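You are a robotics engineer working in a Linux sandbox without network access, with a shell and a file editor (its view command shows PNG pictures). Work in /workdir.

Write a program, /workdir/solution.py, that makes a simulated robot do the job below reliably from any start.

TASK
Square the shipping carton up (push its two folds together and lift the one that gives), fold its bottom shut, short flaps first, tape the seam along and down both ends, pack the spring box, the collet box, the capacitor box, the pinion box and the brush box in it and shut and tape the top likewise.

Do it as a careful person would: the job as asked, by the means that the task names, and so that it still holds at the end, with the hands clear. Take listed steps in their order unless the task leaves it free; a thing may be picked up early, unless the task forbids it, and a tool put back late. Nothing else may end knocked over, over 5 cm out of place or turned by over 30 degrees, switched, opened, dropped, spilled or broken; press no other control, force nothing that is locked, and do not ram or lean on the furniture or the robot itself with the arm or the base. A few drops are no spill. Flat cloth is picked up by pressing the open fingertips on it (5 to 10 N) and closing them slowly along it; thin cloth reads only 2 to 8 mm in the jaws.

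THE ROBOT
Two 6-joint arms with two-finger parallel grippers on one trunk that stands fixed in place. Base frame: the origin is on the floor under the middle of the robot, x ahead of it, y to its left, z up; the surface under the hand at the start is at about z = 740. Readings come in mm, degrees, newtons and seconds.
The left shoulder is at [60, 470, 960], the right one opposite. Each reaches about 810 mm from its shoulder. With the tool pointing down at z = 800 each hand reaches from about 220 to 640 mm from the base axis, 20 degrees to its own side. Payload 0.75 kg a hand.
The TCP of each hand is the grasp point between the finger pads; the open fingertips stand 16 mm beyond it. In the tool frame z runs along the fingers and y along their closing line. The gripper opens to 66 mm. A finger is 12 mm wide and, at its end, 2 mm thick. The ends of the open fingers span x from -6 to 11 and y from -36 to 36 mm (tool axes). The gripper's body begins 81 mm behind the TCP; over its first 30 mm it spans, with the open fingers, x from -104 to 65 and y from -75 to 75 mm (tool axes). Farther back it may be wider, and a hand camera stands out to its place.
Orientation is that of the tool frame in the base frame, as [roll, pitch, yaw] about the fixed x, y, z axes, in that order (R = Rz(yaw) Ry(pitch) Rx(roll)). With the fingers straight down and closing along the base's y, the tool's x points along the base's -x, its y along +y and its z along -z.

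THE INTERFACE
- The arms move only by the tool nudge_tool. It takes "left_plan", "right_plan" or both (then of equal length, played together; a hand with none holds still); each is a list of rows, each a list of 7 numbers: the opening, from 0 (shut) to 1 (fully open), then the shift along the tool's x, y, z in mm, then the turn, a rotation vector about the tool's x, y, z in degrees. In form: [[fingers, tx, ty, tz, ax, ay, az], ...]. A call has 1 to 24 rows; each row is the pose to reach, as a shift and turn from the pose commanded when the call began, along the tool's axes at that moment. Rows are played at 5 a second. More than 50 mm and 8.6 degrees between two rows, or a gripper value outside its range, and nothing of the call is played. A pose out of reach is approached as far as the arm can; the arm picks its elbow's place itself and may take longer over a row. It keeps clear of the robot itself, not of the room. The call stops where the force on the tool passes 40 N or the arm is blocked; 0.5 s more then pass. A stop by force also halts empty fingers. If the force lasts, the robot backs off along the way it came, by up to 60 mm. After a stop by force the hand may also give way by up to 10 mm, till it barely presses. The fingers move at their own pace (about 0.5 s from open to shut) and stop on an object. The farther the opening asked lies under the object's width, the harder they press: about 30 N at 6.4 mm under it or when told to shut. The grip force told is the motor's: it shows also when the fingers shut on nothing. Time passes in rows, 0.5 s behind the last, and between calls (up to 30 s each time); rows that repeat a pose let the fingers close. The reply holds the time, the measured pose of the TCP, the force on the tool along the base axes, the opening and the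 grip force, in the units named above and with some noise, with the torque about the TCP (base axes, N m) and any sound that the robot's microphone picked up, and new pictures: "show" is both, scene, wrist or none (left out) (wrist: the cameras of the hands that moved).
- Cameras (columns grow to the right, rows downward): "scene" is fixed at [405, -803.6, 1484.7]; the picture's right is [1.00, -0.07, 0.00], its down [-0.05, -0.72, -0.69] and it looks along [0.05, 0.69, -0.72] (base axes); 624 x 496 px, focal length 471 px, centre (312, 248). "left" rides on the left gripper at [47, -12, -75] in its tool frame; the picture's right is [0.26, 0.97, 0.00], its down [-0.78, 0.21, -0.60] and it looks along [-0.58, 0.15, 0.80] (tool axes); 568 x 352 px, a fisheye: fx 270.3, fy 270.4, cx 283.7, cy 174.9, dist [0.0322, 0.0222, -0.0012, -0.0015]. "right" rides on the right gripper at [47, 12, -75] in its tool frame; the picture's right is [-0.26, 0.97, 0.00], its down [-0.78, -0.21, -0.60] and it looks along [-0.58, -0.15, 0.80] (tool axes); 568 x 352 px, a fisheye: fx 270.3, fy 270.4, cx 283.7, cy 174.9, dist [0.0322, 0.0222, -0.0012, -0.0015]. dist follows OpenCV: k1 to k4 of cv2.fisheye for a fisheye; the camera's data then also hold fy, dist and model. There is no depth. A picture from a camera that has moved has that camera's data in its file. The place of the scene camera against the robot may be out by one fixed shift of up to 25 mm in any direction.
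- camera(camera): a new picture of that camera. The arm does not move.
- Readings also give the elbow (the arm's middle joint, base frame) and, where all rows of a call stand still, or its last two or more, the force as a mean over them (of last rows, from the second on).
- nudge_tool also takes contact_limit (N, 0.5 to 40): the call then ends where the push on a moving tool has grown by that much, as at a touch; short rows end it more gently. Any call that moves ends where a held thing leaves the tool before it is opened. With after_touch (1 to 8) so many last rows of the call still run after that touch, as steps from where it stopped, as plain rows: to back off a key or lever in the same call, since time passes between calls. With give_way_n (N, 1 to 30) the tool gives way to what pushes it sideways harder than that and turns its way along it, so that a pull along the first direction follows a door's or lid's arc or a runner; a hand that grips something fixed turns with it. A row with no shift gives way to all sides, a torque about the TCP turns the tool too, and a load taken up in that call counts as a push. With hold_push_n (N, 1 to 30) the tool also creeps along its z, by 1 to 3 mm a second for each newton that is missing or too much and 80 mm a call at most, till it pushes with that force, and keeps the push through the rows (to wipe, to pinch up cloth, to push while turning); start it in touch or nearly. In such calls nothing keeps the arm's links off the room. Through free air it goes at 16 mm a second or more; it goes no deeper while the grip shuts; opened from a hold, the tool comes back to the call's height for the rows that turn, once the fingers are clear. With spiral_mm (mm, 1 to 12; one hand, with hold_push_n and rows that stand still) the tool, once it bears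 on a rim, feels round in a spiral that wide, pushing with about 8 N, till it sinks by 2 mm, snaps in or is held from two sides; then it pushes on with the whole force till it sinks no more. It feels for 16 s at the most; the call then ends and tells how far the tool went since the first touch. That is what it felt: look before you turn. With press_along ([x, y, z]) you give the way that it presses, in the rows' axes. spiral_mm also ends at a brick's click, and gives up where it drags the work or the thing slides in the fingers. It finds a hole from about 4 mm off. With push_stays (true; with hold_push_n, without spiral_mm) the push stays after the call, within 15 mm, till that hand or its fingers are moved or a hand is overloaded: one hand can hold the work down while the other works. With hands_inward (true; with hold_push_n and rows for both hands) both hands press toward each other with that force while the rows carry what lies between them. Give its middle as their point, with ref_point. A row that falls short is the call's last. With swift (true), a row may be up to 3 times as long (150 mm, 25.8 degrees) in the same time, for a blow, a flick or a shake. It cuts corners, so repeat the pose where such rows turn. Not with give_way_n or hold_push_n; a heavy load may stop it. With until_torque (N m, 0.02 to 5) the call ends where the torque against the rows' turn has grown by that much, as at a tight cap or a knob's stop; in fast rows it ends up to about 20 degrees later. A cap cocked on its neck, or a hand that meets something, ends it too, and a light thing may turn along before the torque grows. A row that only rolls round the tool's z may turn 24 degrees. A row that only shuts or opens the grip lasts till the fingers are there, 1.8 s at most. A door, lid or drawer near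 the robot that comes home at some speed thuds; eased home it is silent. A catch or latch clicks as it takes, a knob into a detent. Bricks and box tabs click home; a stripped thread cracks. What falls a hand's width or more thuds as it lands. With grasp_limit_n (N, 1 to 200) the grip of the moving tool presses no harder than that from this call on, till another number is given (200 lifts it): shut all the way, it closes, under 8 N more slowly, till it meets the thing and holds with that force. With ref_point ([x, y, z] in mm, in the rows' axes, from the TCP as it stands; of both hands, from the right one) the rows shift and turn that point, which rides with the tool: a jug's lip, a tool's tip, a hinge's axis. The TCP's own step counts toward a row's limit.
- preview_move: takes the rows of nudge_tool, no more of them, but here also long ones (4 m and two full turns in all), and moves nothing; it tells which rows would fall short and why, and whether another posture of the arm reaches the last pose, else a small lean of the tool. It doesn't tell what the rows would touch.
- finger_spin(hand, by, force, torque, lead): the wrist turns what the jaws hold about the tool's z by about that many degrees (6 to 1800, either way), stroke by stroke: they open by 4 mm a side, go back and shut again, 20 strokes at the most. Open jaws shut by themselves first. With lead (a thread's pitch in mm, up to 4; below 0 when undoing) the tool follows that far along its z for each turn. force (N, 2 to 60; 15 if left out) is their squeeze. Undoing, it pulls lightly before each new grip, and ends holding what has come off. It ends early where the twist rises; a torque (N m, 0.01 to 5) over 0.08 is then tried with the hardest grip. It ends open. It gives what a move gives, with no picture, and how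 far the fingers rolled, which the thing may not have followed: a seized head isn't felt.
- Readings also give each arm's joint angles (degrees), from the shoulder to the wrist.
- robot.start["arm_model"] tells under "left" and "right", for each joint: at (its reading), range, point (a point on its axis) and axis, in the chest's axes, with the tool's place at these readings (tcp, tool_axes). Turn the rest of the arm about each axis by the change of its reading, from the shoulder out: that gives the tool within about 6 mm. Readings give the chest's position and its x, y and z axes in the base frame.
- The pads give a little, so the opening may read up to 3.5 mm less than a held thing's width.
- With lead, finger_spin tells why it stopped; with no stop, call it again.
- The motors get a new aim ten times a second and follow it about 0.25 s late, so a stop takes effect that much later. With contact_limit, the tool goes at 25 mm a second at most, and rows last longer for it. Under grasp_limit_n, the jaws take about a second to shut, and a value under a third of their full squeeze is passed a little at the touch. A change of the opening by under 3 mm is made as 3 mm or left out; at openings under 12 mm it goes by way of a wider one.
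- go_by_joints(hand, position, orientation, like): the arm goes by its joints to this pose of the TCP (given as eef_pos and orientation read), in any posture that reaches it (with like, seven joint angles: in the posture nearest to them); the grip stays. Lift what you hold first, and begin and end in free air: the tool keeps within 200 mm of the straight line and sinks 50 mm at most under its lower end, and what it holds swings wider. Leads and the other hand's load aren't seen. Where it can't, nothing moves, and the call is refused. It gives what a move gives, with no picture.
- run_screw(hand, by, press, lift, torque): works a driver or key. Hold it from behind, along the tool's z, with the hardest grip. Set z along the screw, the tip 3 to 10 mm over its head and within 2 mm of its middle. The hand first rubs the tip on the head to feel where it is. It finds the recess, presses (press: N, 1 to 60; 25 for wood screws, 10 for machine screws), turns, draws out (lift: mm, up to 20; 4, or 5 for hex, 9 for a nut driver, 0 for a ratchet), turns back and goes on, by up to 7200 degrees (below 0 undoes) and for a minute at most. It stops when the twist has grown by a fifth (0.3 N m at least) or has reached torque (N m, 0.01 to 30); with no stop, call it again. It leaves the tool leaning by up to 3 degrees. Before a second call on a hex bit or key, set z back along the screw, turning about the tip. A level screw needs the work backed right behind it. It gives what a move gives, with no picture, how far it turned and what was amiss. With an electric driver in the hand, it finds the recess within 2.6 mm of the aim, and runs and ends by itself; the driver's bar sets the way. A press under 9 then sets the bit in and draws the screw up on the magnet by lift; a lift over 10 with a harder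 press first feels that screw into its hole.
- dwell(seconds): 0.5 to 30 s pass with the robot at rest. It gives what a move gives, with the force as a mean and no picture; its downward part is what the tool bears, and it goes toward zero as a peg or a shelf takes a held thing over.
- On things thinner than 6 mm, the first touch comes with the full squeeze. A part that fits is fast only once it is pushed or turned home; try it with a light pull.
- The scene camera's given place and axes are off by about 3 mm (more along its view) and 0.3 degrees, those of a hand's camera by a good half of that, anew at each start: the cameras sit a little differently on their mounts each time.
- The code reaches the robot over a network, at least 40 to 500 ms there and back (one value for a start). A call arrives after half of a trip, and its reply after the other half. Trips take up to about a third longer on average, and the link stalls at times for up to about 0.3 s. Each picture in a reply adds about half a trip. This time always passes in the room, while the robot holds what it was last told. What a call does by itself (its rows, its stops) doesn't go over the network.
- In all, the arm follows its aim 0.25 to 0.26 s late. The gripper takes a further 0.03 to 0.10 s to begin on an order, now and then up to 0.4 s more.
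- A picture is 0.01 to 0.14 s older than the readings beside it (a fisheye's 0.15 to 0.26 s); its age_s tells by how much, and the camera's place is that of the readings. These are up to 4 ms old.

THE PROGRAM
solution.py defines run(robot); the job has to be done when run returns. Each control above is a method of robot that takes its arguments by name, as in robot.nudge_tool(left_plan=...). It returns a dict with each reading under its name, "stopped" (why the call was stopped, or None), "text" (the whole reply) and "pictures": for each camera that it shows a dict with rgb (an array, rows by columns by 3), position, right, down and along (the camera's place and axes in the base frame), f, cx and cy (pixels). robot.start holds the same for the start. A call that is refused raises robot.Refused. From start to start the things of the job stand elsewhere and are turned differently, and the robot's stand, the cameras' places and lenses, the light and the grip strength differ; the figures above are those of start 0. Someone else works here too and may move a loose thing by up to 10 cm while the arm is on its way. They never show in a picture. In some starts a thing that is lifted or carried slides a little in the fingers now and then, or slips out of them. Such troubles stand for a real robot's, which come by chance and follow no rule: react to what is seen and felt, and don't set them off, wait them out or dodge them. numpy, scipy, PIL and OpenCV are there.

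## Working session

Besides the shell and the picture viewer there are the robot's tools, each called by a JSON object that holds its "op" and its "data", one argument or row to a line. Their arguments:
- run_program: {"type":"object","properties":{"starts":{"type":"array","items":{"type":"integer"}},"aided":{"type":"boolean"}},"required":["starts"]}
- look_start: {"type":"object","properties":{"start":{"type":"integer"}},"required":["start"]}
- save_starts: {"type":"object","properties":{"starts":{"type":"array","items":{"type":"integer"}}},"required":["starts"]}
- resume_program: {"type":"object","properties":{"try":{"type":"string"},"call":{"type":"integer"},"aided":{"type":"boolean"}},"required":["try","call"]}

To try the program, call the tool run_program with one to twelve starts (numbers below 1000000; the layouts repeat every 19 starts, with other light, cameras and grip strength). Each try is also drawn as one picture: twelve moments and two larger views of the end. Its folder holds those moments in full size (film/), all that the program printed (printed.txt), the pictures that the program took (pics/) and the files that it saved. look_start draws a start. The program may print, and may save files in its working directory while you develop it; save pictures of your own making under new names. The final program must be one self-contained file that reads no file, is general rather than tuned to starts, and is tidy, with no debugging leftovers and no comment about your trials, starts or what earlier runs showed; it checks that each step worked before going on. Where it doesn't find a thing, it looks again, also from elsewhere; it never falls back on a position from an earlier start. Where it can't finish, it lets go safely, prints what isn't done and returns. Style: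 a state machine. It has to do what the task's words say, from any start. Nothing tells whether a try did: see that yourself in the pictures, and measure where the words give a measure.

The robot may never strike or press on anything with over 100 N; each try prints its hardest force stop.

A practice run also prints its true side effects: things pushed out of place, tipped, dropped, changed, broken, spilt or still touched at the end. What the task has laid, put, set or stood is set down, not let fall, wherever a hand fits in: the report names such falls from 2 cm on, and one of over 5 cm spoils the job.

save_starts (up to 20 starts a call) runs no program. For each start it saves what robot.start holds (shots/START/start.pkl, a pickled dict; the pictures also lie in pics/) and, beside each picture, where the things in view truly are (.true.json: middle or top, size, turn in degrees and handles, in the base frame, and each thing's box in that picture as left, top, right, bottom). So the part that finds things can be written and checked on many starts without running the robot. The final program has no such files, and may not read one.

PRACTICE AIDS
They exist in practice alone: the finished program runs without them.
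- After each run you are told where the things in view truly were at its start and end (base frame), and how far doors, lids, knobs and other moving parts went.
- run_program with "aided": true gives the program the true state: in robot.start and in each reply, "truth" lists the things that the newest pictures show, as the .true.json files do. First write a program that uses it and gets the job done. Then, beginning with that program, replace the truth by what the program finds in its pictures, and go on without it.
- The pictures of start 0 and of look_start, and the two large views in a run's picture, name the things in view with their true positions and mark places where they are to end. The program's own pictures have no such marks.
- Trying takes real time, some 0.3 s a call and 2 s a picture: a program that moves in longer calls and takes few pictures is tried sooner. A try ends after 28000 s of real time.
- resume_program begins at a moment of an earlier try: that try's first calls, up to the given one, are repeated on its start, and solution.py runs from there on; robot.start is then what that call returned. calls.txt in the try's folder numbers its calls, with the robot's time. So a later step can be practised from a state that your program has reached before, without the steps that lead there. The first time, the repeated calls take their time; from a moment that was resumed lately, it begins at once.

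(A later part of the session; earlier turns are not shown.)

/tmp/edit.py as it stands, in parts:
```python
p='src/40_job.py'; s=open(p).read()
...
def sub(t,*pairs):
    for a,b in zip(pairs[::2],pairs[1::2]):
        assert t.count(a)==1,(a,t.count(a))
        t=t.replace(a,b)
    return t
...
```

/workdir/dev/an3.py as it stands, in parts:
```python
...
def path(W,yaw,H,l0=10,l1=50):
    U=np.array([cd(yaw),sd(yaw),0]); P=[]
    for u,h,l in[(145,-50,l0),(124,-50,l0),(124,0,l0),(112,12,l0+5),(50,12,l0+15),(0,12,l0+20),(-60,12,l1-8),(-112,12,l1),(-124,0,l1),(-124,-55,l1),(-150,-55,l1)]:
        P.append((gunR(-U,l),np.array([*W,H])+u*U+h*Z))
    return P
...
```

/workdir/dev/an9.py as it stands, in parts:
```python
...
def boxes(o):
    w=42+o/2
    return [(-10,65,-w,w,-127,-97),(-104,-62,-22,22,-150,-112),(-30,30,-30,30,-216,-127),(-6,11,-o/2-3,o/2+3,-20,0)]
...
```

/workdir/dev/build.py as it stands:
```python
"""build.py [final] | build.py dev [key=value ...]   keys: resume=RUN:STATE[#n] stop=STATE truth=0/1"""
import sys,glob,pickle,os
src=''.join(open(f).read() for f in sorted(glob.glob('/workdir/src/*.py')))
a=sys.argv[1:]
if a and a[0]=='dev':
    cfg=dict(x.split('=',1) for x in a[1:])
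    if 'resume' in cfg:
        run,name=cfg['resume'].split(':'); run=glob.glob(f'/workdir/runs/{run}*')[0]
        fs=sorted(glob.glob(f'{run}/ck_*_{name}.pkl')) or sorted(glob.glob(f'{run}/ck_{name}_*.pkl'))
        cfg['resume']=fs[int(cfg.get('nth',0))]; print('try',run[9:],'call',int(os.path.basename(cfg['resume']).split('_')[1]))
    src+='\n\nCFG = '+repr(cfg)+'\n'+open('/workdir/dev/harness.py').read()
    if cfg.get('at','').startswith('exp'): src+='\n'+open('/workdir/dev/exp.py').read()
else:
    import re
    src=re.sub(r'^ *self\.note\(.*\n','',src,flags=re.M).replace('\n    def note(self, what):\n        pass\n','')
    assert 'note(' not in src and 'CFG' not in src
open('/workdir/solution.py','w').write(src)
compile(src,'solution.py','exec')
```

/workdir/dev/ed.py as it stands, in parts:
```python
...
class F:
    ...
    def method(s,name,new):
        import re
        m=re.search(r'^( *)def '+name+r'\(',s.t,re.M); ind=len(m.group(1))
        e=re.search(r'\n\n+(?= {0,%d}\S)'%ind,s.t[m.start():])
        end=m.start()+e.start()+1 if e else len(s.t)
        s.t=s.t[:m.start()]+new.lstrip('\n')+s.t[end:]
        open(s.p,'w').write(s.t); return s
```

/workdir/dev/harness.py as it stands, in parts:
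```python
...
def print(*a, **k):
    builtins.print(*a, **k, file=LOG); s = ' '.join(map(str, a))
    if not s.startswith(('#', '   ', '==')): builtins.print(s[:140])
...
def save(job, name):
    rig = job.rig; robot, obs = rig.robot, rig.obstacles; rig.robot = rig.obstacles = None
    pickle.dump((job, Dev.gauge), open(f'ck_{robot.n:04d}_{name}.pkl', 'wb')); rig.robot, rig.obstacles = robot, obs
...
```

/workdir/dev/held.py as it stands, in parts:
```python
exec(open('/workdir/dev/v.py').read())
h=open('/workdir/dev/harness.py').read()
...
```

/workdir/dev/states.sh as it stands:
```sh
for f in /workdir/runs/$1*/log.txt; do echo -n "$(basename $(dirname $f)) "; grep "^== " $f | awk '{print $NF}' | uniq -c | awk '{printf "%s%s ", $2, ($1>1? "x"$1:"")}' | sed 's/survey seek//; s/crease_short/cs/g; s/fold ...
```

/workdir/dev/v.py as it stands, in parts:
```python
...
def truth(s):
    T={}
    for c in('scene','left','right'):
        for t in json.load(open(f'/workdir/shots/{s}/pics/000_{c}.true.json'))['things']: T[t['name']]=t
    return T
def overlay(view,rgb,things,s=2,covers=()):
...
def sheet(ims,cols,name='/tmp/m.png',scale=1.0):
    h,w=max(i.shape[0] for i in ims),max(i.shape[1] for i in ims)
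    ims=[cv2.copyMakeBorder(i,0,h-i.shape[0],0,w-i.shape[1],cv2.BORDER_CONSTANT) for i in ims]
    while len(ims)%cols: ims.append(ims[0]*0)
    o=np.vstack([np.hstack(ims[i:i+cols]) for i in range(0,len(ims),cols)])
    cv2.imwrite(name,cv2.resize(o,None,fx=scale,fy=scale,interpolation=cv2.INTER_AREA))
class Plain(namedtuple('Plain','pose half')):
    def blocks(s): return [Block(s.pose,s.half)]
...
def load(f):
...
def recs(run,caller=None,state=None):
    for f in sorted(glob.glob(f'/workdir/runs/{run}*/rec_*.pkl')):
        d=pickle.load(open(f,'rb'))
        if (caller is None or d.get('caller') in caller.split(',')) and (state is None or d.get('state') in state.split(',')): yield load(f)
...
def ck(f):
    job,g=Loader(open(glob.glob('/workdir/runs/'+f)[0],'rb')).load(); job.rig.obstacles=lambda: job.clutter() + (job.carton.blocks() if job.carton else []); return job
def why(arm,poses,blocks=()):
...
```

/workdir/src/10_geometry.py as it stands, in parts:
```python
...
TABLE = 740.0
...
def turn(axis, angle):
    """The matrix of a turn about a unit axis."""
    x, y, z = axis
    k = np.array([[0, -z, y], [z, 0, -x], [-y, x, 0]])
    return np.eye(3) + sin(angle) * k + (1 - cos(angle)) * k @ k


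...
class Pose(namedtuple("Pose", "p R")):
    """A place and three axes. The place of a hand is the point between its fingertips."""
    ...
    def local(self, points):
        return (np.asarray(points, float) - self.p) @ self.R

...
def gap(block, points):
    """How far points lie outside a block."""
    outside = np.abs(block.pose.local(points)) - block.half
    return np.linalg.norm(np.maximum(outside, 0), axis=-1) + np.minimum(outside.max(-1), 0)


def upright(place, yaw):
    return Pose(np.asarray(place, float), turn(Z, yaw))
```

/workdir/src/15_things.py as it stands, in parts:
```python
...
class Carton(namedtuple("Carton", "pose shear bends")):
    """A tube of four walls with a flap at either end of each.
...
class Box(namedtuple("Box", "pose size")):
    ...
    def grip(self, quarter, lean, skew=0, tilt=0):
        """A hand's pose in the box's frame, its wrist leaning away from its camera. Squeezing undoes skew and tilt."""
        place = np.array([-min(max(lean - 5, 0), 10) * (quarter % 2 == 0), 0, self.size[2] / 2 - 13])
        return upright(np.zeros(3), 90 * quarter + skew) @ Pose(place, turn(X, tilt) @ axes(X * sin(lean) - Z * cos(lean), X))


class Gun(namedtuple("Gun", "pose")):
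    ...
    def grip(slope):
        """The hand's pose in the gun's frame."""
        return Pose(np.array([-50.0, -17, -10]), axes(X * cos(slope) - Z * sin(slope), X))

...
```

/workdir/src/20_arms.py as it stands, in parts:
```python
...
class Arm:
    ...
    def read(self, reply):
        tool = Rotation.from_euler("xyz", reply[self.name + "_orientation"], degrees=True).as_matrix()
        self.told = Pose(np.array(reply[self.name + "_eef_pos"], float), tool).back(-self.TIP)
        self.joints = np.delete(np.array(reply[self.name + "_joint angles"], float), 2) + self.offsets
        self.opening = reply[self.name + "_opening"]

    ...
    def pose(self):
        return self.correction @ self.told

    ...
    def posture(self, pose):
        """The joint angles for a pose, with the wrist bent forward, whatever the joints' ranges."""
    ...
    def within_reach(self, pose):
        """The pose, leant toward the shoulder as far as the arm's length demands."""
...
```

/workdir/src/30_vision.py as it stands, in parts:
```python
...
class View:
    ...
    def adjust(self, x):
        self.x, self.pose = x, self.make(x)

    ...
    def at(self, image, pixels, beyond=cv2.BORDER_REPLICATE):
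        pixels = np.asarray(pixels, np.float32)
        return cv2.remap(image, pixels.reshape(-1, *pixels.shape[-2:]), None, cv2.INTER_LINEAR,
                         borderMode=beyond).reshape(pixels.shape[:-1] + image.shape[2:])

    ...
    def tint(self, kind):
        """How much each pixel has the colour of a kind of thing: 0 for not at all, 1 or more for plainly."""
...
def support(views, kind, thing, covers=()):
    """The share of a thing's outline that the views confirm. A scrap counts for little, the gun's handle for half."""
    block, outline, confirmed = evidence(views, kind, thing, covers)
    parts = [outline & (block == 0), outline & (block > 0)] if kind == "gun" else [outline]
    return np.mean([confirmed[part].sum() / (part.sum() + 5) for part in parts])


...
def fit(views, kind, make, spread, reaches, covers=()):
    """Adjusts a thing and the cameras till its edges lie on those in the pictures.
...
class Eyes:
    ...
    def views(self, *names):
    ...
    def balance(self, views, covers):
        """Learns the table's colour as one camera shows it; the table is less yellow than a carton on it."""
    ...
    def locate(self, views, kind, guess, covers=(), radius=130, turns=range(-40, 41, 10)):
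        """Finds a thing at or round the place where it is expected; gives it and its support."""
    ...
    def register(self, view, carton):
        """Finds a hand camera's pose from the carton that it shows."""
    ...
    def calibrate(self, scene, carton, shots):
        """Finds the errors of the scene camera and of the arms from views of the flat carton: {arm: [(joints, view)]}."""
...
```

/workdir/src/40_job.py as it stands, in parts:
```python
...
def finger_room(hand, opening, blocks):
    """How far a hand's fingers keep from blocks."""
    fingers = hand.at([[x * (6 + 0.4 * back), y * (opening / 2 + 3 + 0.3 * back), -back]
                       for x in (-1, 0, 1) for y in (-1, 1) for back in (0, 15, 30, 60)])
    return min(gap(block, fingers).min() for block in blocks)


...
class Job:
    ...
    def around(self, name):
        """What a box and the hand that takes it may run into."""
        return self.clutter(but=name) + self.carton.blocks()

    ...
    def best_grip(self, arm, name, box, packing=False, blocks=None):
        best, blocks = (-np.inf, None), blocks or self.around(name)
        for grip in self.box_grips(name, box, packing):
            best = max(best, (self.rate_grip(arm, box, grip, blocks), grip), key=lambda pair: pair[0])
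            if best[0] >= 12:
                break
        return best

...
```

```bash
cd /workdir; cat > /tmp/t.py <<'E'
exec(open('/workdir/dev/v.py').read())
R=list(recs('130_start2045'))
ims=[]
for k in range(0,60,12):
    rs=R[k:k+12]; E=rs[0].E; E.table={n:np.array([0.18,0.15]) for n in('scene','left','right')}
    scene=rs[0].views[0]; E.balance([scene],())
    flat = Carton(upright([460, -220, TABLE + 6.6], -80) @ Pose(np.zeros(3), turn(X, 90)), 2.0, (0.0,) * 8)
    carton,share=E.locate([scene], "carton", flat, radius=240, turns=range(-48, 49, 8))
    row=[]
    for part in (rs[1:6],rs[6:11]):
        vs=[r.views[0] for r in part]; E.balance(vs,carton.blocks())
        for v in vs:
            v.spread=np.repeat([15,4.],3); best=(0,None)
            for right, down in itertools.product((0, 5, -5), repeat=2):
                v.adjust(np.r_[0, 0, 0, v.given.R @ [right, down, 0]])
                fit([v], "carton", lambda x: carton, [], (32, 28, 20, 14, 10, 7, 5, 3, 3))
                best=max(best,(support([v], "carton", carton),v.x),key=lambda p:p[0])
                if best[0]>0.8: break
            v.adjust(best[1]); row.append(round(best[0],2))
            if k==0 and v.name=='right': ims.append(overlay(v,v.rgb,[('carton',carton)],s=1)); ims.append(cv2.cvtColor((np.clip(v.tint('carton'),0,1)*255).astype(np.uint8),cv2.COLOR_GRAY2BGR))
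    print(k,np.array(row)*100,E.table['right']*100)
sheet(ims,4,scale=0.66)
E
python /tmp/t.py
```

```text
0 [96. 96. 96. 96. 96. 57. 91. 60. 92. 70.] [13.3 13.5]
12 [96. 96. 96. 96. 95. 75. 92. 69. 92. 57.] [13.7 13.8]
24 [95. 94. 96. 96. 95. 70. 87. 73. 90. 94.] [12.8 13.2]
36 [94. 95. 96. 96. 96. 82. 74. 76. 95. 94.] [12.3 12.8]
48 [96. 95. 96. 96. 95. 71. 79. 64. 92. 94.] [12.9 13.1]
```

View /tmp/m.png

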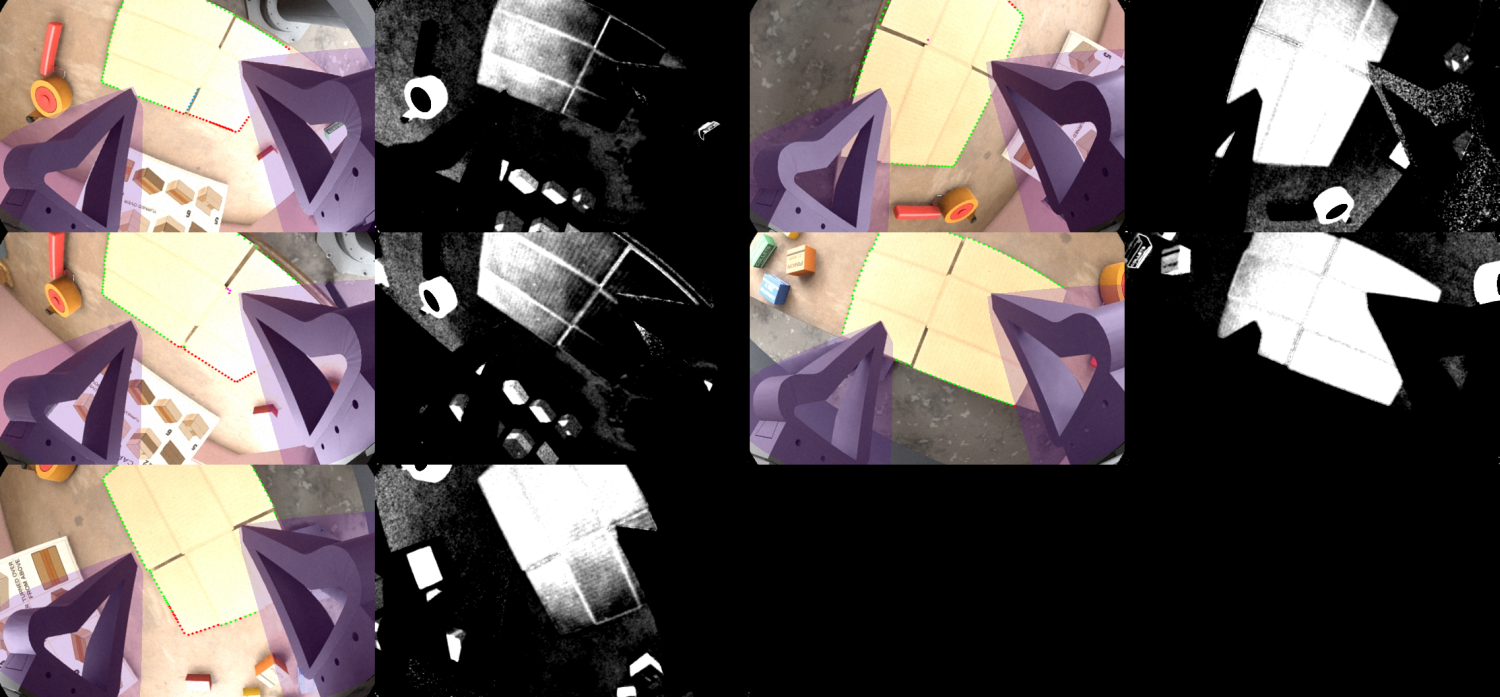

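```bash
cd /workdir; python - <<'E'
import sys,re; sys.path.insert(0,'/workdir/dev'); from ed import F
F('30').method('register','''    def register(self, view, carton):
        """Finds a hand camera's pose from the carton that it shows; gives the support for it."""
        view.spread, results = np.repeat([15, 4.0], 3), []
        for right, down in itertools.product((0, 5, -5), repeat=2):
            view.adjust(np.r_[0, 0, 0, view.given.R @ [right, down, 0]])
            fit([view], "carton", lambda x: carton, [], (32, 28, 20, 14, 10, 7, 5, 3, 3))
            results.append((view.x, support([view], "carton", carton)))
            if results[-1][1] > self.PLAIN:
                break
        x, share = max(results, key=lambda result: result[1])
        view.adjust(x)
        return share
''')
F('30').sub('def calibrate(self, scene, carton, shots):','def calibrate(self, scene, carton, shots, least):','if self.register(shot[1], carton)]','if self.register(shot[1], carton) > least]')
F('40').sub('self.carton = eyes.calibrate(scene, carton, shots)','self.carton = eyes.calibrate(scene, carton, shots, eyes.PLAIN - 0.12 * min(again, 2))')
E
cat > /tmp/t.py <<'E'
exec(open('/workdir/dev/v.py').read())
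R=list(recs('130_start2045'))
for k in range(0,60,12):
    rs=R[k:k+12]; E=rs[0].E; E.table={n:np.array([0.18,0.15]) for n in('scene','left','right')}; E.scene_correction=I
    scene=rs[0].views[0]; E.balance([scene],())
    flat = Carton(upright([460, -220, TABLE + 6.6], -80) @ Pose(np.zeros(3), turn(X, 90)), 2.0, (0.0,) * 8)
    carton,share=E.locate([scene], "carton", flat, radius=240, turns=range(-48, 49, 8))
    shots={a:[(r.arms[i].joints,r.views[0]) for r in part] for i,(a,part) in enumerate(zip(rs[0].arms,(rs[1:6],rs[6:11])))}
    try: c=E.calibrate(scene,carton,shots,0.56); print(k,c.pose.p,[(a.offsets,a.base) for a in rs[0].arms])
    except Setback as e: print(k,e)
E
python /tmp/t.py; awk 'length>130{print FILENAME": "FNR": "length}' src/*.py
```

```text
0 [ 460.2 -332.5  746.6] [(array([-0.3,  0.1, -0.2,  0.5, -0.5,  4.1]), array([-1.3,  7.4, -2.5])), (array([ 1.1, -0.8,  0.3,  1.2, -0.2,  2.8]), array([ 2.1, -5.7, -5. ]))]
12 [ 461.5 -336.2  746.6] [(array([-0.3,  0.3, -0.4,  0.5, -0.5,  4.2]), array([-0.5,  5.4, -2.7])), (array([ 0.5, -0.1, -0.2,  1. , -0. ,  2.5]), array([ 1.1, -3.7, -2.5]))]
24 [ 462.1 -335.3  746.6] [(array([-0.1,  0. , -0.1,  0.5, -0.7,  4.4]), array([ 0.7,  5.5, -3.1])), (array([ 0.7, -0.2, -0.2,  0.9, -0.3,  2.6]), array([-0.1, -3.8, -3.7]))]
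36 [ 463.4 -335.3  746.6] [(array([-0.3,  0.3, -0.5,  0.6, -0.7,  4. ]), array([ 0.2,  6.1, -3.6])), (array([ 0.6, -0.5,  0.1,  0.9, -0.5,  2.6]), array([ 0.3, -4.3, -5.5]))]
48 [ 460.9 -336.6  746.6] [(array([-0.1,  0.1,  0. ,  0.6, -0.9,  4.3]), array([ 0.6,  5.1, -2.7])), (array([ 0.4, -0.3,  0.1,  1. , -0.3,  2.5]), array([ 0.1, -3.4, -3.1]))]
```

```bash
cd /workdir; ls shots | sort -n | tr '\n' ' '; echo; ls -d runs/*_start* | sed 's/.*start//' | sort -n | uniq | tr '\n' ' '; bash dev/states.sh 130_ | cut -c1-330; for s in 2044; do grep -n -B6 -A3 "missed\|not as it" runs/130_start$s/log.txt | cut -c1-150 | head -60; done
```

```text
0 1 2 3 4 5 6 7 8 9 10 11 12 13 14 15 16 17 18 
0 1 2 3 4 5 6 7 8 9 10 11 12 13 14 15 16 17 18 19 21 22 24 25 26 27 28 29 31 32 33 34 36 37 43 49 50 57 58 61 63 66 68 69 70 71 72 73 74 78 79 81 83 84 86 94 95 96 99 101 104 105 106 107 108 109 110 111 112 113 115 116 119 1001 1002 1003 1004 1005 1006 1007 1008 1009 1010 1011 1012 1013 1014 1015 1016 1017 1018 1019 2001 2002 2003 2004 2005 2006 2007 2008 2009 2010 2011 2012 2013 2014 2015 2016 2017 2018 2019 2020 2021 2022 2023 2024 2025 2026 2027 2028 2029 2030 2031 2032 2033 2034 2035 2036 2037 2038 2039 2040 2041 2042 2043 2044 2045 2046 2047 2048 2049 2050 2051 2052 2053 20003 31337 47010 555555 900001 130_start2037 x2 clearx3 slide open_up place square_up csx2 fs fl T swing turn_over place splay packx10 csx2 fs fl T 
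130_start2043  clear slide open_up place square_up csx2 fs fl T swing turn_over place splay packx10 csx2 fs fl T 
130_start2044  clear slide open_up place square_up csx2 fs fl place T swing turn_over place splay packx6 seek pack seekx2 packx2 seek packx2 put_back packx5 csx2 fs fl T 
130_start2045 surveyx5 
130_start2046  clear seek clearx3 slide open_up place square_up csx2 fs fl place T swing turn_over place splay packx10 csx2 fs fl T 
130_start2047  clearx2 open_up place square_up csx2 fs fl T swing turn_over place splay packx8 seek packx3 csx2 fs fl T 
130_start2048  clear seek clear slide open_up place square_up csx2 fs fl place take_gun tape put_gun seek take_gun put_gun check_tape swing turn_over place splay packx10 csx2 fs fl T 
130_start2049  clearx2 slidex2 open_up placex2 csx2 fs fl place T swing turn_over place splay packx10 csx2 fs fl T 
130_start2050  clearx2 seek clear slide open_up place square_up csx2 fs fl T swing turn_over place splay packx10 csx2 fs fl T 
130_start2051  clear slide open_up place square_up csx2 fs fl place T swing turn_over place splay packx10 csx2 fs fl T 
130_start2052  clearx3 slidex2 open_up place csx2 fs fl place T swing turn_over place splay pack seek packx10 csx2 fs fl T 
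130_start2053  clear slidex2 open_up place square_up csx2 fs fl T swing turn_over place splay packx10 csx2 fs fl T 
194-#510 ('picked', 'capacitor', (0, 0, 0, 0)) l[-2  2 -4]o44 C[ 447 -161  791] y-45 t0 w93 b-0/-60/-1/-57
195-#517 ('down', 'capacitor') l[-1  1 -2]o44 C[ 447 -161  790] y-45 t0 w93 b-0/-60/-1/-58 box[-209  106  -33] y-25 t0
196-   locate cap 0.92 d[-1 -2  0] y-1 
197-== #523 t=1314 r=850 pack
198-   locate cap 0.92 d[2 0 0] y0 
199-#533 ('picked', 'capacitor', (2, -11)) r[ 0 -3 -4]o0 
200:pack: the fingers have missed the capacitor box
201-== #541 t=1355 r=867 seek
202-   find cap 0.83 d[2 2 0] y-3 
203-== #549 t=1370 r=875 pack
204-   locate cap 0.92 d[2 0 0] y-0 
205-#562 ('picked', 'capacitor', (2, -11)) r[ -9  -6 -16]o30 C[ 463 -172  790] y-49 t0 w93 b-0/-60/2/-58
206:pack: the fingers have missed the capacitor box
207-!! 564 right hand out of reach, approached as far as the arm can: row 1 (row 1: the arm can't take that pose from this posture; short by 0.0 mm an
208-== #571 t=1420 r=897 seek
209-   find cap 0.78 d[4 1 0] y-1 
--
211-seek: a box is not in sight
212-== #593 t=1476 r=924 seek
213-   find cap 0.88 d[ 4 -4 -7] y-9 
214-== #601 t=1490 r=932 pack
215-   locate cap 0.43 d[12 12 -7] y0 
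216-   find cap 0.77 d[5 3 0] y0 
217:pack: the capacitor box is not as it was
218-== #612 t=1522 r=945 pack
219-   locate cap 0.93 d[ 1 -1  0] y-0 
220-#623 ('picked', 'capacitor', (0, 24, 0, 0)) l[ 1  2 -1]o30 
--
227-#660 ('down', 'capacitor') l[-1  1  0]o44  box[-234   88  -34] y-20 t179
228-   locate cap 0.92 d[-1 -2  0] y-0 
229-== #666 t=1650 r=1010 pack
230-   locate cap 0.92 d[2 0 0] y0 
231-#678 ('picked', 'capacitor', (2, -11)) r[1 0 1]o44 
232-   locate 0.88 d[-1  0  0] y-0 w1 b-1/-2/2/-1  C[ 463 -172  790] y-49 t0 w93 b-0/-60/2/-58 
233:pack: the carton is not as it was
234-== #686 t=1688 r=1031 put_back
235-#692 ('down', 'capacitor') r[0 0 0]o44 C[ 463 -172  790] y-49 t0 w93 b-1/-60/2/-58 box[-233   86  -34] y-20 t180
236-   locate cap 0.92 d[2 0 0] y0 
```

```bash
cd /workdir; cat > /tmp/t.py <<'E'
exec(open('/workdir/dev/v.py').read())
ims=[]
for run,lo,hi in (('130_start2044',515,605),('123_start2042',530,600)):
  for f in sorted(glob.glob(f'/workdir/runs/{run}/rec_*.pkl')):
    n=int(f[-8:-4])
    if lo<n<hi:
        r=load(f); t=r.truth.get('capacitor box'); print(run,n,r.caller,t and (t['centre'],t['yaw'],t.get('tilt')))
        if r.caller=='spot' and r.views[0].name=='right': ims.append(np.ascontiguousarray(r.views[0].rgb[:,:,::-1]))
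sheet(ims,3,scale=0.8)
E
python /tmp/t.py; sed -n 549,566p runs/130_start2044/calls.txt | cut -c1-200;  grep -E "^\((55[0-9]|56[0-4])," runs/130_start2044/plays.txt | python -c "
import sys
for l in sys.stdin:
    t=eval(l); print(t[0],t[2],[round(x) for x in t[5]],[round(a-b,1) for a,b in zip(t[9],t[5])])"
```

```text
130_start2044 521 spot ([375.0, 61.0, 756.0], -160.0, 0)
130_start2044 529 spot ([375.0, 61.0, 756.0], -160.0, 0)
130_start2044 544 seek ([356.0, 0.0, 756.0], -159.0, 0)
130_start2044 549 seek ([356.0, 0.0, 756.0], -159.0, 0)
130_start2044 556 spot ([356.0, 0.0, 756.0], -159.0, 0)
130_start2044 574 seek ([351.0, -8.0, 763.0], -157.0, 90)
130_start2044 579 seek ([351.0, -8.0, 763.0], -157.0, 90)
130_start2044 584 look_inside ([351.0, -8.0, 763.0], -157.0, 90)
130_start2044 587 look_inside ([351.0, -8.0, 763.0], -157.0, 90)
130_start2044 596 seek ([351.0, -8.0, 763.0], -157.0, 90)
130_start2044 601 seek ([351.0, -8.0, 763.0], -157.0, 90)
123_start2042 539 spot ([375.0, 60.0, 756.0], 20.0, 0)
123_start2042 547 spot ([375.0, 60.0, 756.0], 20.0, 0)
123_start2042 564 seek ([396.0, 37.0, 763.0], 33.0, 90)
123_start2042 569 seek ([396.0, 37.0, 763.0], 33.0, 90)
123_start2042 574 look_inside ([396.0, 37.0, 763.0], 33.0, 90)
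123_start2042 577 look_inside ([396.0, 37.0, 763.0], 33.0, 90)
123_start2042 586 seek ([396.0, 37.0, 763.0], 33.0, 90)
123_start2042 591 seek ([396.0, 37.0, 763.0], 33.0, 90)
123_start2042 596 spot ([396.0, 37.0, 763.0], 33.0, 90)
549 1370.6 s camera
550 1375.2 s nudge_tool
551 1379.5 s nudge_tool
552 1381.6 s nudge_tool
553 1385.1 s nudge_tool
554 1388.7 s nudge_tool
555 1390.0 s nudge_tool
556 1390.2 s camera
557 1392.0 s nudge_tool
558 1393.2 s nudge_tool
559 1394.3 s nudge_tool
560 1395.4 s nudge_tool
561 1397.1 s nudge_tool
562 1399.1 s nudge_tool
563 1400.4 s nudge_tool
564 1402.3 s nudge_tool
565 1405.7 s nudge_tool
566 1407.2 s nudge_tool
551 left [-25, -45, 120, 0, 85, 0] [-0.4, 0.1, -0.0, 0.3, -0.1, -0.6]
552 right [3, -35, 115, 19, 62, 88] [-0.1, 0.2, 0.2, 0.8, 0.0, -1.0]
554 right [62, 35, 66, -8, 72, 46] [-0.1, -0.3, -0.0, 0.0, 0.1, -0.0]
555 right [62, 38, 71, -9, 62, 48] [0.2, -0.3, -0.0, -0.4, 0.1, 0.4]
557 right [61, 45, 71, -8, 56, 44] [0.4, -2.7, -1.2, -0.8, 0.9, 0.3]
558 right [61, 45, 71, -8, 56, 44] [0.4, -2.6, -1.2, -1.2, 0.9, 0.3]
559 right [61, 45, 71, -8, 56, 44] [-0.3, -2.6, -0.9, -1.4, 1.3, 0.2]
560 right [61, 45, 71, -8, 56, 44] [-0.4, 1.3, 0.7, 0.0, -0.1, -0.3]
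561 right [61, 48, 71, -9, 53, 45] [0.6, 1.3, 0.8, -0.0, -0.1, -0.2]
562 right [61, 48, 71, -9, 53, 45] [0.6, 1.3, 0.9, -0.3, -0.2, 0.3]
563 right [61, 49, 72, -9, 53, 45] [0.1, -0.0, 0.2, -0.4, -0.4, 0.3]
564 right [61, 49, 72, -9, 53, 45] [0.1, -0.0, 0.2, -0.4, -0.2, 0.3]
```

View /tmp/m.png

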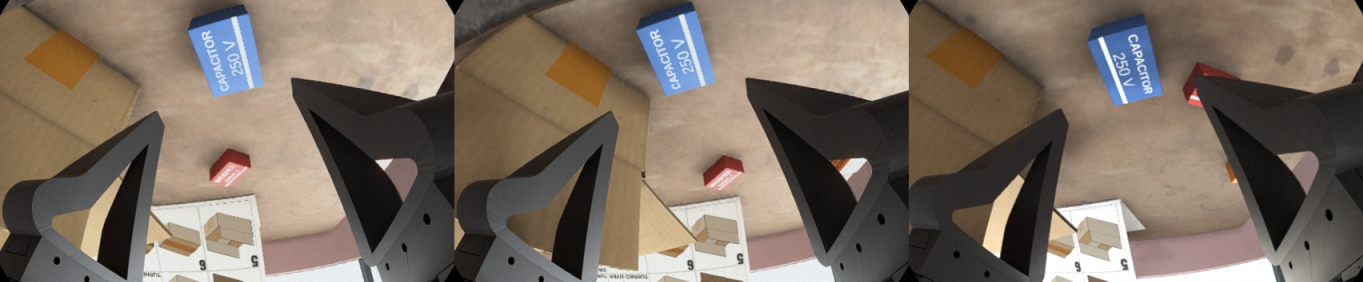

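```bash
cd /workdir; cat > /tmp/t.py <<'E'
exec(open('/workdir/dev/v.py').read())
for f in ('130_start2044/ck_0549_pack.pkl','130_start2044/ck_0523_pack.pkl'):
    j=ck(f); name='capacitor'; box=j.boxes[name]; a=j.right
    r,g=j.best_grip(a,name,box,True); hand=box.pose@box.grip(*g); print(r,g,box.pose.p,why(a,[hand+70*Z,hand],j.around(name)), finger_room(hand,66,j.around(name)))
    B=j.carton.blocks()
    for dz in (28,0):
        h=hand+dz*Z
        pts=h.at([[x,y,z] for x in np.linspace(-104,65,12) for y in np.linspace(-75,75,11) for z in (-97,-112,-127)])
        G=np.array([gap(b,pts) for b in B]); i,k=np.unravel_index(G.argmin(),G.shape); print(dz,'body box gap',G.min().round(),i,h.local(pts[k]))
        balls=a.balls(a.posture(a.within_reach(h))); G=np.array([gap(b,balls[:,:3])-balls[:,3] for b in B]); i,k=np.unravel_index(G.argmin(),G.shape); print('   ball gap',G.min().round(),i,h.local(balls[k,:3]),balls[k,3])
E
python /tmp/t.py; sed -n '/^class Arm/,/def __init__/p' src/20_arms.py; grep -n "def balls" -A22 src/20_arms.py; grep -n "def settle" -A16 src/20_arms.py
```

```text
4.799975038197694 (2, -11) [356.1   2.9 756. ] ease 5 slack 67 room 2 margin 20 lo [61. 42. 68. -9. 54. 47.] hi [61. 48. 70. -8. 62. 48.] 7.132681896324657
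28 body box gap -2.0 6 [-42.5 -60.  -97. ]
   ball gap 3.0 6 [   0.  -56. -110.] 21.0
0 body box gap -1.0 6 [-42.5 -60.  -97. ]
   ball gap 3.0 6 [   0.  -56. -110.] 21.0
11.621548045804353 (2, -11) [372.1  59.7 756. ] ease 14 slack 11 room 27 margin 6 lo [62. 58. 38. -8. 68. 44.] hi [62. 62. 42. -8. 77. 45.] 39.01863673650057
28 body box gap 19.0 6 [-27.2 -75.  -97. ]
   ball gap 27.0 6 [  -0.  -56. -110.] 21.0
0 body box gap 1.0 5 [-104.  -75.  -97.]
   ball gap 28.0 6 [  -0.  -56. -110.] 21.0
class Arm:
    """Kinematics and state of one arm, with a model of its soft, sticky joints.

    Poses and joint angles are the true ones: the robot's readings plus the offsets that calibration has found.
    """

    UPPER, FORE, HAND, TIP, CRANK = 305.94, 300.0, 216.0, 16.0, 11.31
    LOW = np.array([-173, -102, 6, -173, -103, -173.0])
    HIGH = np.array([173, 68, 175, 173, 124, 173.0])
    STRETCH = 601.0
    BENCH = Block(upright([-200, 0, 400], 0), np.array([390.0, 700, 435]))
    TABLE_TOP = Block(upright([600, 0, TABLE - 50], 0), np.array([400.0, 900, 50]))

    # For each joint: N m a degree, the most that it is bent, and its lag by friction, by friction under load and by weight.
    STIFFNESS = np.radians([85, 265, 227, 48, 70, 25])
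    STRAIN = np.array([5.3, 9, 9, 9, 9, 9])
    FRICTION = np.array([0.30, 0.30, 0.45, 0.2, 0.17, 0.33])
    DRAG = np.array([0, 0.055, 0, 0, 0, 0])
    SAG = np.array([0, 0.19, 0.14, 1.4, 0.65, 0])

    # The hand's shape as spheres in its own frame: x, y, z and radius.
    FINGER_BALLS = np.array([[0, 30, -12, 12], [0, -30, -12, 12], [0, 35, -55, 26], [0, -35, -55, 26]], float)
    BODY_BALLS = np.array([[0, -56, -110, 21], [0, 56, -110, 21], [0, -28, -110, 24], [0, 28, -110, 24], [51, 0, -100, 17],
                           [-82, 0, -135, 27], [-45, 0, -135, 18], [0, 0, -145, 38], [0, 0, -216, 48]], float)
    HAND_BALLS = np.vstack([FINGER_BALLS, BODY_BALLS])

    def __init__(self, name, reply):
169:    def balls(self, joints, laden=True):
170-        """Spheres (x, y, z, radius) that enclose the hand, what it holds and the arm."""
171-        hand, points, _ = self.chain(joints)
172-        local = np.vstack([self.HAND_BALLS, self.cargo]) if laden else self.HAND_BALLS
173-        links = np.vstack([np.linspace(points[1], points[2], 5)[2:-1], np.linspace(points[2], points[3], 6)[:-1]])
174-        return np.column_stack([np.vstack([hand.at(local[:, :3]), links]), np.r_[local[:, 3], np.full(len(links), 48)]])
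175-
176-
177-class Rig:
178-    """Moves both arms."""
179-
180-    READY = np.array([5, -25, 105, 0, 85, 0.0])
181-
182-    def __init__(self, robot):
183-        self.robot = robot
184-        self.left, self.right = self.arms = Arm("left", robot.start), Arm("right", robot.start)
185-        self.obstacles = lambda: []
186-        self.rips = 0
187-
188-    def call(self, control, **arguments):
189-        reply = getattr(self.robot, control)(**arguments)
190-        if "left_eef_pos" in reply:
191-            for arm in self.arms:
275:    def settle(self, arms, tolerance=2.0, rounds=3):
276-        """Makes up for what the joints' friction has left of the way; for hands in free air."""
277-        for _ in range(rounds):
278-            astray = [arm for arm in arms if norm(arm.pose.p - arm.target.p) > tolerance]
279-            if not astray:
280-                return
281-            for arm in astray:
282-                levers = np.array([arm.torques(arm.aim, arm.pose.p, force)[:3] for force in np.eye(3)]) * np.radians(1000)
283-                miss = arm.target.p - arm.pose.p
284-                error = np.r_[np.linalg.solve(levers.T @ levers + 0.3 * np.eye(3), levers.T @ miss), 0, 0, 0]
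285-                error[np.abs(error) < 0.05] = 0
286-                onward = error * arm.drift > 0.5 * np.abs(error)
287-                arm.trim = np.clip(arm.trim + np.where(onward, error, 0.3 * error), -1.5, 1.5)
288-                arm.drift = np.where(error != 0, np.sign(error), arm.drift)
289-            self.play({arm: [(arm.aim, arm.grip, arm.push)] * 2 for arm in astray})
290-
291-    def sync(self, arm, joints):
```

{"op": "save_starts", "data": {
  "starts": [2045,2101,2102,2103,2104,2105,2106,2107,2108,2109,2110,2111,2112,2113,2114,2115,2116,2117,2118,2119]
}}

```text
shots/2045: start.pkl, pics/000_scene.true.json, pics/000_right.true.json, pics/000_left.true.json
shots/2101: start.pkl, pics/000_scene.true.json, pics/000_right.true.json, pics/000_left.true.json
shots/2102: start.pkl, pics/000_scene.true.json, pics/000_right.true.json, pics/000_left.true.json
shots/2103: start.pkl, pics/000_scene.true.json, pics/000_right.true.json, pics/000_left.true.json
shots/2104: start.pkl, pics/000_scene.true.json, pics/000_right.true.json, pics/000_left.true.json
shots/2105: start.pkl, pics/000_scene.true.json, pics/000_right.true.json, pics/000_left.true.json
shots/2106: start.pkl, pics/000_scene.true.json, pics/000_right.true.json, pics/000_left.true.json
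shots/2107: start.pkl, pics/000_scene.true.json, pics/000_right.true.json, pics/000_left.true.json
shots/2108: start.pkl, pics/000_scene.true.json, pics/000_right.true.json, pics/000_left.true.json
shots/2109: start.pkl, pics/000_scene.true.json, pics/000_right.true.json, pics/000_left.true.json
shots/2110: start.pkl, pics/000_scene.true.json, pics/000_right.true.json, pics/000_left.true.json
shots/2111: start.pkl, pics/000_scene.true.json, pics/000_right.true.json, pics/000_left.true.json
shots/2112: start.pkl, pics/000_scene.true.json, pics/000_right.true.json, pics/000_left.true.json
shots/2113: start.pkl, pics/000_scene.true.json, pics/000_right.true.json, pics/000_left.true.json
shots/2114: start.pkl, pics/000_scene.true.json, pics/000_right.true.json, pics/000_left.true.json
shots/2115: start.pkl, pics/000_scene.true.json, pics/000_right.true.json, pics/000_left.true.json
shots/2116: start.pkl, pics/000_scene.true.json, pics/000_right.true.json, pics/000_left.true.json
shots/2117: start.pkl, pics/000_scene.true.json, pics/000_right.true.json, pics/000_left.true.json
shots/2118: start.pkl, pics/000_scene.true.json, pics/000_right.true.json, pics/000_left.true.json
shots/2119: start.pkl, pics/000_scene.true.json, pics/000_right.true.json, pics/000_left.true.json
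```

```bash
cd /workdir; cat > dev/looks.py <<'E'
import glob,cv2,numpy as np,sys,os
rows=[]
for d in sorted(glob.glob('/workdir/shots/*'),key=lambda d:int(d.split('/')[-1])):
    r=[int(d.split('/')[-1])]
    for c in ('scene','left','right'):
        im=cv2.imread(f'{d}/pics/000_{c}.png').astype(np.float32); g=im.mean(2); L=np.log(cv2.GaussianBlur(im,(0,0),1.5)+12)
        rg,gb=L[...,2]-L[...,1],L[...,1]-L[...,0]; m=(g>60)&(g<235)&(rg>0.03)&(gb>0.03)&(rg<0.5)&(gb<0.5)
        noise=np.median(np.abs(g-cv2.GaussianBlur(g,(0,0),1.0)))
        r+=[np.median(g[m]) if m.sum()>50 else 0,np.median(rg[m])*100,np.median(gb[m])*100,noise*10]
    rows.append(r)
A=np.nan_to_num(np.array(rows)); np.save('/tmp/looks.npy',A)
names=[c+'_'+k for c in 'slr' for k in ('bright','rg','gb','noise')]
for i,n in enumerate(names):
    o=A[A[:,i+1].argsort()]; print(n,'med %.0f'%np.median(A[:,i+1]),'lo',[(int(a[0]),round(a[i+1])) for a in o[:3]],'hi',[(int(a[0]),round(a[i+1])) for a in o[-4:]])
E
python dev/looks.py
```

```text
s_bright med 119 lo [(9, 74), (1, 83), (3, 85)] hi [(2106, 129), (2115, 131), (17, 131), (5, 132)]
s_rg med 18 lo [(14, 8), (8, 10), (4, 12)] hi [(2118, 23), (9, 24), (15, 25), (3, 27)]
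s_gb med 17 lo [(2110, 10), (14, 10), (9, 11)] hi [(11, 20), (18, 21), (2106, 22), (15, 27)]
s_noise med 10 lo [(2112, 5), (9, 5), (2115, 6)] hi [(2108, 15), (2104, 15), (10, 16), (8, 17)]
l_bright med 138 lo [(9, 86), (1, 92), (2118, 99)] hi [(8, 160), (5, 160), (2110, 171), (2045, 187)]
l_rg med 18 lo [(2110, 10), (12, 10), (5, 12)] hi [(7, 20), (2103, 21), (3, 21), (6, 26)]
l_gb med 16 lo [(1, 4), (9, 4), (2110, 6)] hi [(6, 21), (2119, 21), (18, 21), (10, 22)]
l_noise med 8 lo [(2116, 5), (1, 5), (2118, 5)] hi [(2111, 13), (11, 14), (2102, 15), (2107, 15)]
r_bright med 150 lo [(2118, 126), (2116, 129), (2107, 134)] hi [(17, 174), (14, 180), (0, 183), (2110, 196)]
r_rg med 16 lo [(2, 10), (5, 11), (17, 12)] hi [(2116, 19), (4, 20), (2114, 21), (10, 23)]
r_gb med 17 lo [(2110, 11), (1, 13), (2, 13)] hi [(18, 22), (10, 22), (2106, 23), (2119, 24)]
r_noise med 10 lo [(2110, 5), (2, 6), (2116, 6)] hi [(8, 13), (10, 14), (2104, 14), (2103, 15)]
```

{"op": "save_starts", "data": {
  "starts": [2120,2121,2122,2123,2124,2125,2126,2127,2128,2129,2130,2131,2132,2133,2134,2135,2136,2137,2138,2139]
}}

```text
shots/2120: start.pkl, pics/000_scene.true.json, pics/000_right.true.json, pics/000_left.true.json
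shots/2121: start.pkl, pics/000_scene.true.json, pics/000_right.true.json, pics/000_left.true.json
shots/2122: start.pkl, pics/000_scene.true.json, pics/000_right.true.json, pics/000_left.true.json
shots/2123: start.pkl, pics/000_scene.true.json, pics/000_right.true.json, pics/000_left.true.json
shots/2124: start.pkl, pics/000_scene.true.json, pics/000_right.true.json, pics/000_left.true.json
shots/2125: start.pkl, pics/000_scene.true.json, pics/000_right.true.json, pics/000_left.true.json
shots/2126: start.pkl, pics/000_scene.true.json, pics/000_right.true.json, pics/000_left.true.json
shots/2127: start.pkl, pics/000_scene.true.json, pics/000_right.true.json, pics/000_left.true.json
shots/2128: start.pkl, pics/000_scene.true.json, pics/000_right.true.json, pics/000_left.true.json
shots/2129: start.pkl, pics/000_scene.true.json, pics/000_right.true.json, pics/000_left.true.json
shots/2130: start.pkl, pics/000_scene.true.json, pics/000_right.true.json, pics/000_left.true.json
shots/2131: start.pkl, pics/000_scene.true.json, pics/000_right.true.json, pics/000_left.true.json
shots/2132: start.pkl, pics/000_scene.true.json, pics/000_right.true.json, pics/000_left.true.json
shots/2133: start.pkl, pics/000_scene.true.json, pics/000_right.true.json, pics/000_left.true.json
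shots/2134: start.pkl, pics/000_scene.true.json, pics/000_right.true.json, pics/000_left.true.json
shots/2135: start.pkl, pics/000_scene.true.json, pics/000_right.true.json, pics/000_left.true.json
shots/2136: start.pkl, pics/000_scene.true.json, pics/000_right.true.json, pics/000_left.true.json
shots/2137: start.pkl, pics/000_scene.true.json, pics/000_right.true.json, pics/000_left.true.json
shots/2138: start.pkl, pics/000_scene.true.json, pics/000_right.true.json, pics/000_left.true.json
shots/2139: start.pkl, pics/000_scene.true.json, pics/000_right.true.json, pics/000_left.true.json
```

{"op": "save_starts", "data": {
  "starts": [2140,2141,2142,2143,2144,2145,2146,2147,2148,2149,2150,2151,2152,2153,2154,2155,2156,2157,2158,2159]
}}

```text
shots/2140: start.pkl, pics/000_scene.true.json, pics/000_right.true.json, pics/000_left.true.json
shots/2141: start.pkl, pics/000_scene.true.json, pics/000_right.true.json, pics/000_left.true.json
shots/2142: start.pkl, pics/000_scene.true.json, pics/000_right.true.json, pics/000_left.true.json
shots/2143: start.pkl, pics/000_scene.true.json, pics/000_right.true.json, pics/000_left.true.json
shots/2144: start.pkl, pics/000_scene.true.json, pics/000_right.true.json, pics/000_left.true.json
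shots/2145: start.pkl, pics/000_scene.true.json, pics/000_right.true.json, pics/000_left.true.json
shots/2146: start.pkl, pics/000_scene.true.json, pics/000_right.true.json, pics/000_left.true.json
shots/2147: start.pkl, pics/000_scene.true.json, pics/000_right.true.json, pics/000_left.true.json
shots/2148: start.pkl, pics/000_scene.true.json, pics/000_right.true.json, pics/000_left.true.json
shots/2149: start.pkl, pics/000_scene.true.json, pics/000_right.true.json, pics/000_left.true.json
shots/2150: start.pkl, pics/000_scene.true.json, pics/000_right.true.json, pics/000_left.true.json
shots/2151: start.pkl, pics/000_scene.true.json, pics/000_right.true.json, pics/000_left.true.json
shots/2152: start.pkl, pics/000_scene.true.json, pics/000_right.true.json, pics/000_left.true.json
shots/2153: start.pkl, pics/000_scene.true.json, pics/000_right.true.json, pics/000_left.true.json
shots/2154: start.pkl, pics/000_scene.true.json, pics/000_right.true.json, pics/000_left.true.json
shots/2155: start.pkl, pics/000_scene.true.json, pics/000_right.true.json, pics/000_left.true.json
shots/2156: start.pkl, pics/000_scene.true.json, pics/000_right.true.json, pics/000_left.true.json
shots/2157: start.pkl, pics/000_scene.true.json, pics/000_right.true.json, pics/000_left.true.json
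shots/2158: start.pkl, pics/000_scene.true.json, pics/000_right.true.json, pics/000_left.true.json
shots/2159: start.pkl, pics/000_scene.true.json, pics/000_right.true.json, pics/000_left.true.json
```

{"op": "save_starts", "data": {
  "starts": [2160,2161,2162,2163,2164,2165,2166,2167,2168,2169,2170,2171,2172,2173,2174,2175,2176,2177,2178,2179]
}}

```text
shots/2160: start.pkl, pics/000_scene.true.json, pics/000_right.true.json, pics/000_left.true.json
shots/2161: start.pkl, pics/000_scene.true.json, pics/000_right.true.json, pics/000_left.true.json
shots/2162: start.pkl, pics/000_scene.true.json, pics/000_right.true.json, pics/000_left.true.json
shots/2163: start.pkl, pics/000_scene.true.json, pics/000_right.true.json, pics/000_left.true.json
shots/2164: start.pkl, pics/000_scene.true.json, pics/000_right.true.json, pics/000_left.true.json
shots/2165: start.pkl, pics/000_scene.true.json, pics/000_right.true.json, pics/000_left.true.json
shots/2166: start.pkl, pics/000_scene.true.json, pics/000_right.true.json, pics/000_left.true.json
shots/2167: start.pkl, pics/000_scene.true.json, pics/000_right.true.json, pics/000_left.true.json
shots/2168: start.pkl, pics/000_scene.true.json, pics/000_right.true.json, pics/000_left.true.json
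shots/2169: start.pkl, pics/000_scene.true.json, pics/000_right.true.json, pics/000_left.true.json
shots/2170: start.pkl, pics/000_scene.true.json, pics/000_right.true.json, pics/000_left.true.json
shots/2171: start.pkl, pics/000_scene.true.json, pics/000_right.true.json, pics/000_left.true.json
shots/2172: start.pkl, pics/000_scene.true.json, pics/000_right.true.json, pics/000_left.true.json
shots/2173: start.pkl, pics/000_scene.true.json, pics/000_right.true.json, pics/000_left.true.json
shots/2174: start.pkl, pics/000_scene.true.json, pics/000_right.true.json, pics/000_left.true.json
shots/2175: start.pkl, pics/000_scene.true.json, pics/000_right.true.json, pics/000_left.true.json
shots/2176: start.pkl, pics/000_scene.true.json, pics/000_right.true.json, pics/000_left.true.json
shots/2177: start.pkl, pics/000_scene.true.json, pics/000_right.true.json, pics/000_left.true.json
shots/2178: start.pkl, pics/000_scene.true.json, pics/000_right.true.json, pics/000_left.true.json
shots/2179: start.pkl, pics/000_scene.true.json, pics/000_right.true.json, pics/000_left.true.json
```

{"op": "save_starts", "data": {
  "starts": [2180,2181,2182,2183,2184,2185,2186,2187,2188,2189,2190,2191,2192,2193,2194,2195,2196,2197,2198,2199]
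}}

```text
shots/2180: start.pkl, pics/000_scene.true.json, pics/000_right.true.json, pics/000_left.true.json
shots/2181: start.pkl, pics/000_scene.true.json, pics/000_right.true.json, pics/000_left.true.json
shots/2182: start.pkl, pics/000_scene.true.json, pics/000_right.true.json, pics/000_left.true.json
shots/2183: start.pkl, pics/000_scene.true.json, pics/000_right.true.json, pics/000_left.true.json
shots/2184: start.pkl, pics/000_scene.true.json, pics/000_right.true.json, pics/000_left.true.json
shots/2185: start.pkl, pics/000_scene.true.json, pics/000_right.true.json, pics/000_left.true.json
shots/2186: start.pkl, pics/000_scene.true.json, pics/000_right.true.json, pics/000_left.true.json
shots/2187: start.pkl, pics/000_scene.true.json, pics/000_right.true.json, pics/000_left.true.json
shots/2188: start.pkl, pics/000_scene.true.json, pics/000_right.true.json, pics/000_left.true.json
shots/2189: start.pkl, pics/000_scene.true.json, pics/000_right.true.json, pics/000_left.true.json
shots/2190: start.pkl, pics/000_scene.true.json, pics/000_right.true.json, pics/000_left.true.json
shots/2191: start.pkl, pics/000_scene.true.json, pics/000_right.true.json, pics/000_left.true.json
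shots/2192: start.pkl, pics/000_scene.true.json, pics/000_right.true.json, pics/000_left.true.json
shots/2193: start.pkl, pics/000_scene.true.json, pics/000_right.true.json, pics/000_left.true.json
shots/2194: start.pkl, pics/000_scene.true.json, pics/000_right.true.json, pics/000_left.true.json
shots/2195: start.pkl, pics/000_scene.true.json, pics/000_right.true.json, pics/000_left.true.json
shots/2196: start.pkl, pics/000_scene.true.json, pics/000_right.true.json, pics/000_left.true.json
shots/2197: start.pkl, pics/000_scene.true.json, pics/000_right.true.json, pics/000_left.true.json
shots/2198: start.pkl, pics/000_scene.true.json, pics/000_right.true.json, pics/000_left.true.json
shots/2199: start.pkl, pics/000_scene.true.json, pics/000_right.true.json, pics/000_left.true.json
```

```bash
cd /workdir; python dev/looks.py
```

```text
s_bright med 116 lo [(9, 74), (2149, 76), (1, 83)] hi [(2195, 143), (2140, 146), (2126, 149), (2159, 149)]
s_rg med 17 lo [(14, 8), (8, 10), (2120, 11)] hi [(2185, 23), (9, 24), (15, 25), (3, 27)]
s_gb med 16 lo [(2132, 9), (2171, 9), (2194, 9)] hi [(2106, 22), (2130, 23), (2122, 24), (15, 27)]
s_noise med 10 lo [(2112, 5), (9, 5), (2149, 6)] hi [(2123, 16), (2130, 16), (2138, 16), (8, 17)]
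l_bright med 136 lo [(9, 86), (2171, 89), (2133, 89)] hi [(2148, 186), (2045, 187), (2167, 188), (2160, 193)]
l_rg med 17 lo [(2192, 7), (2148, 8), (2149, 8)] hi [(3, 21), (2185, 21), (6, 26), (2135, 31)]
l_gb med 16 lo [(1, 4), (9, 4), (2171, 4)] hi [(10, 22), (2122, 22), (2130, 24), (2135, 26)]
l_noise med 8 lo [(2116, 5), (2154, 5), (1, 5)] hi [(2138, 14), (2173, 14), (2102, 15), (2107, 15)]
r_bright med 153 lo [(2170, 116), (2178, 119), (2155, 123)] hi [(2167, 194), (2110, 196), (2159, 198), (2126, 208)]
r_rg med 16 lo [(2159, 8), (2139, 9), (2, 10)] hi [(2144, 21), (2185, 21), (2187, 22), (10, 23)]
r_gb med 17 lo [(2167, 10), (2126, 10), (2181, 10)] hi [(2163, 23), (2119, 24), (2130, 24), (2122, 25)]
r_noise med 8 lo [(2110, 5), (2169, 6), (2170, 6)] hi [(2103, 15), (2188, 15), (2145, 15), (2199, 15)]
```

```bash
cd /workdir; python dev/build.py dev; df -h /workdir | tail -1
```

```text
/dev/vda        252G   23G   59G  28% /
```

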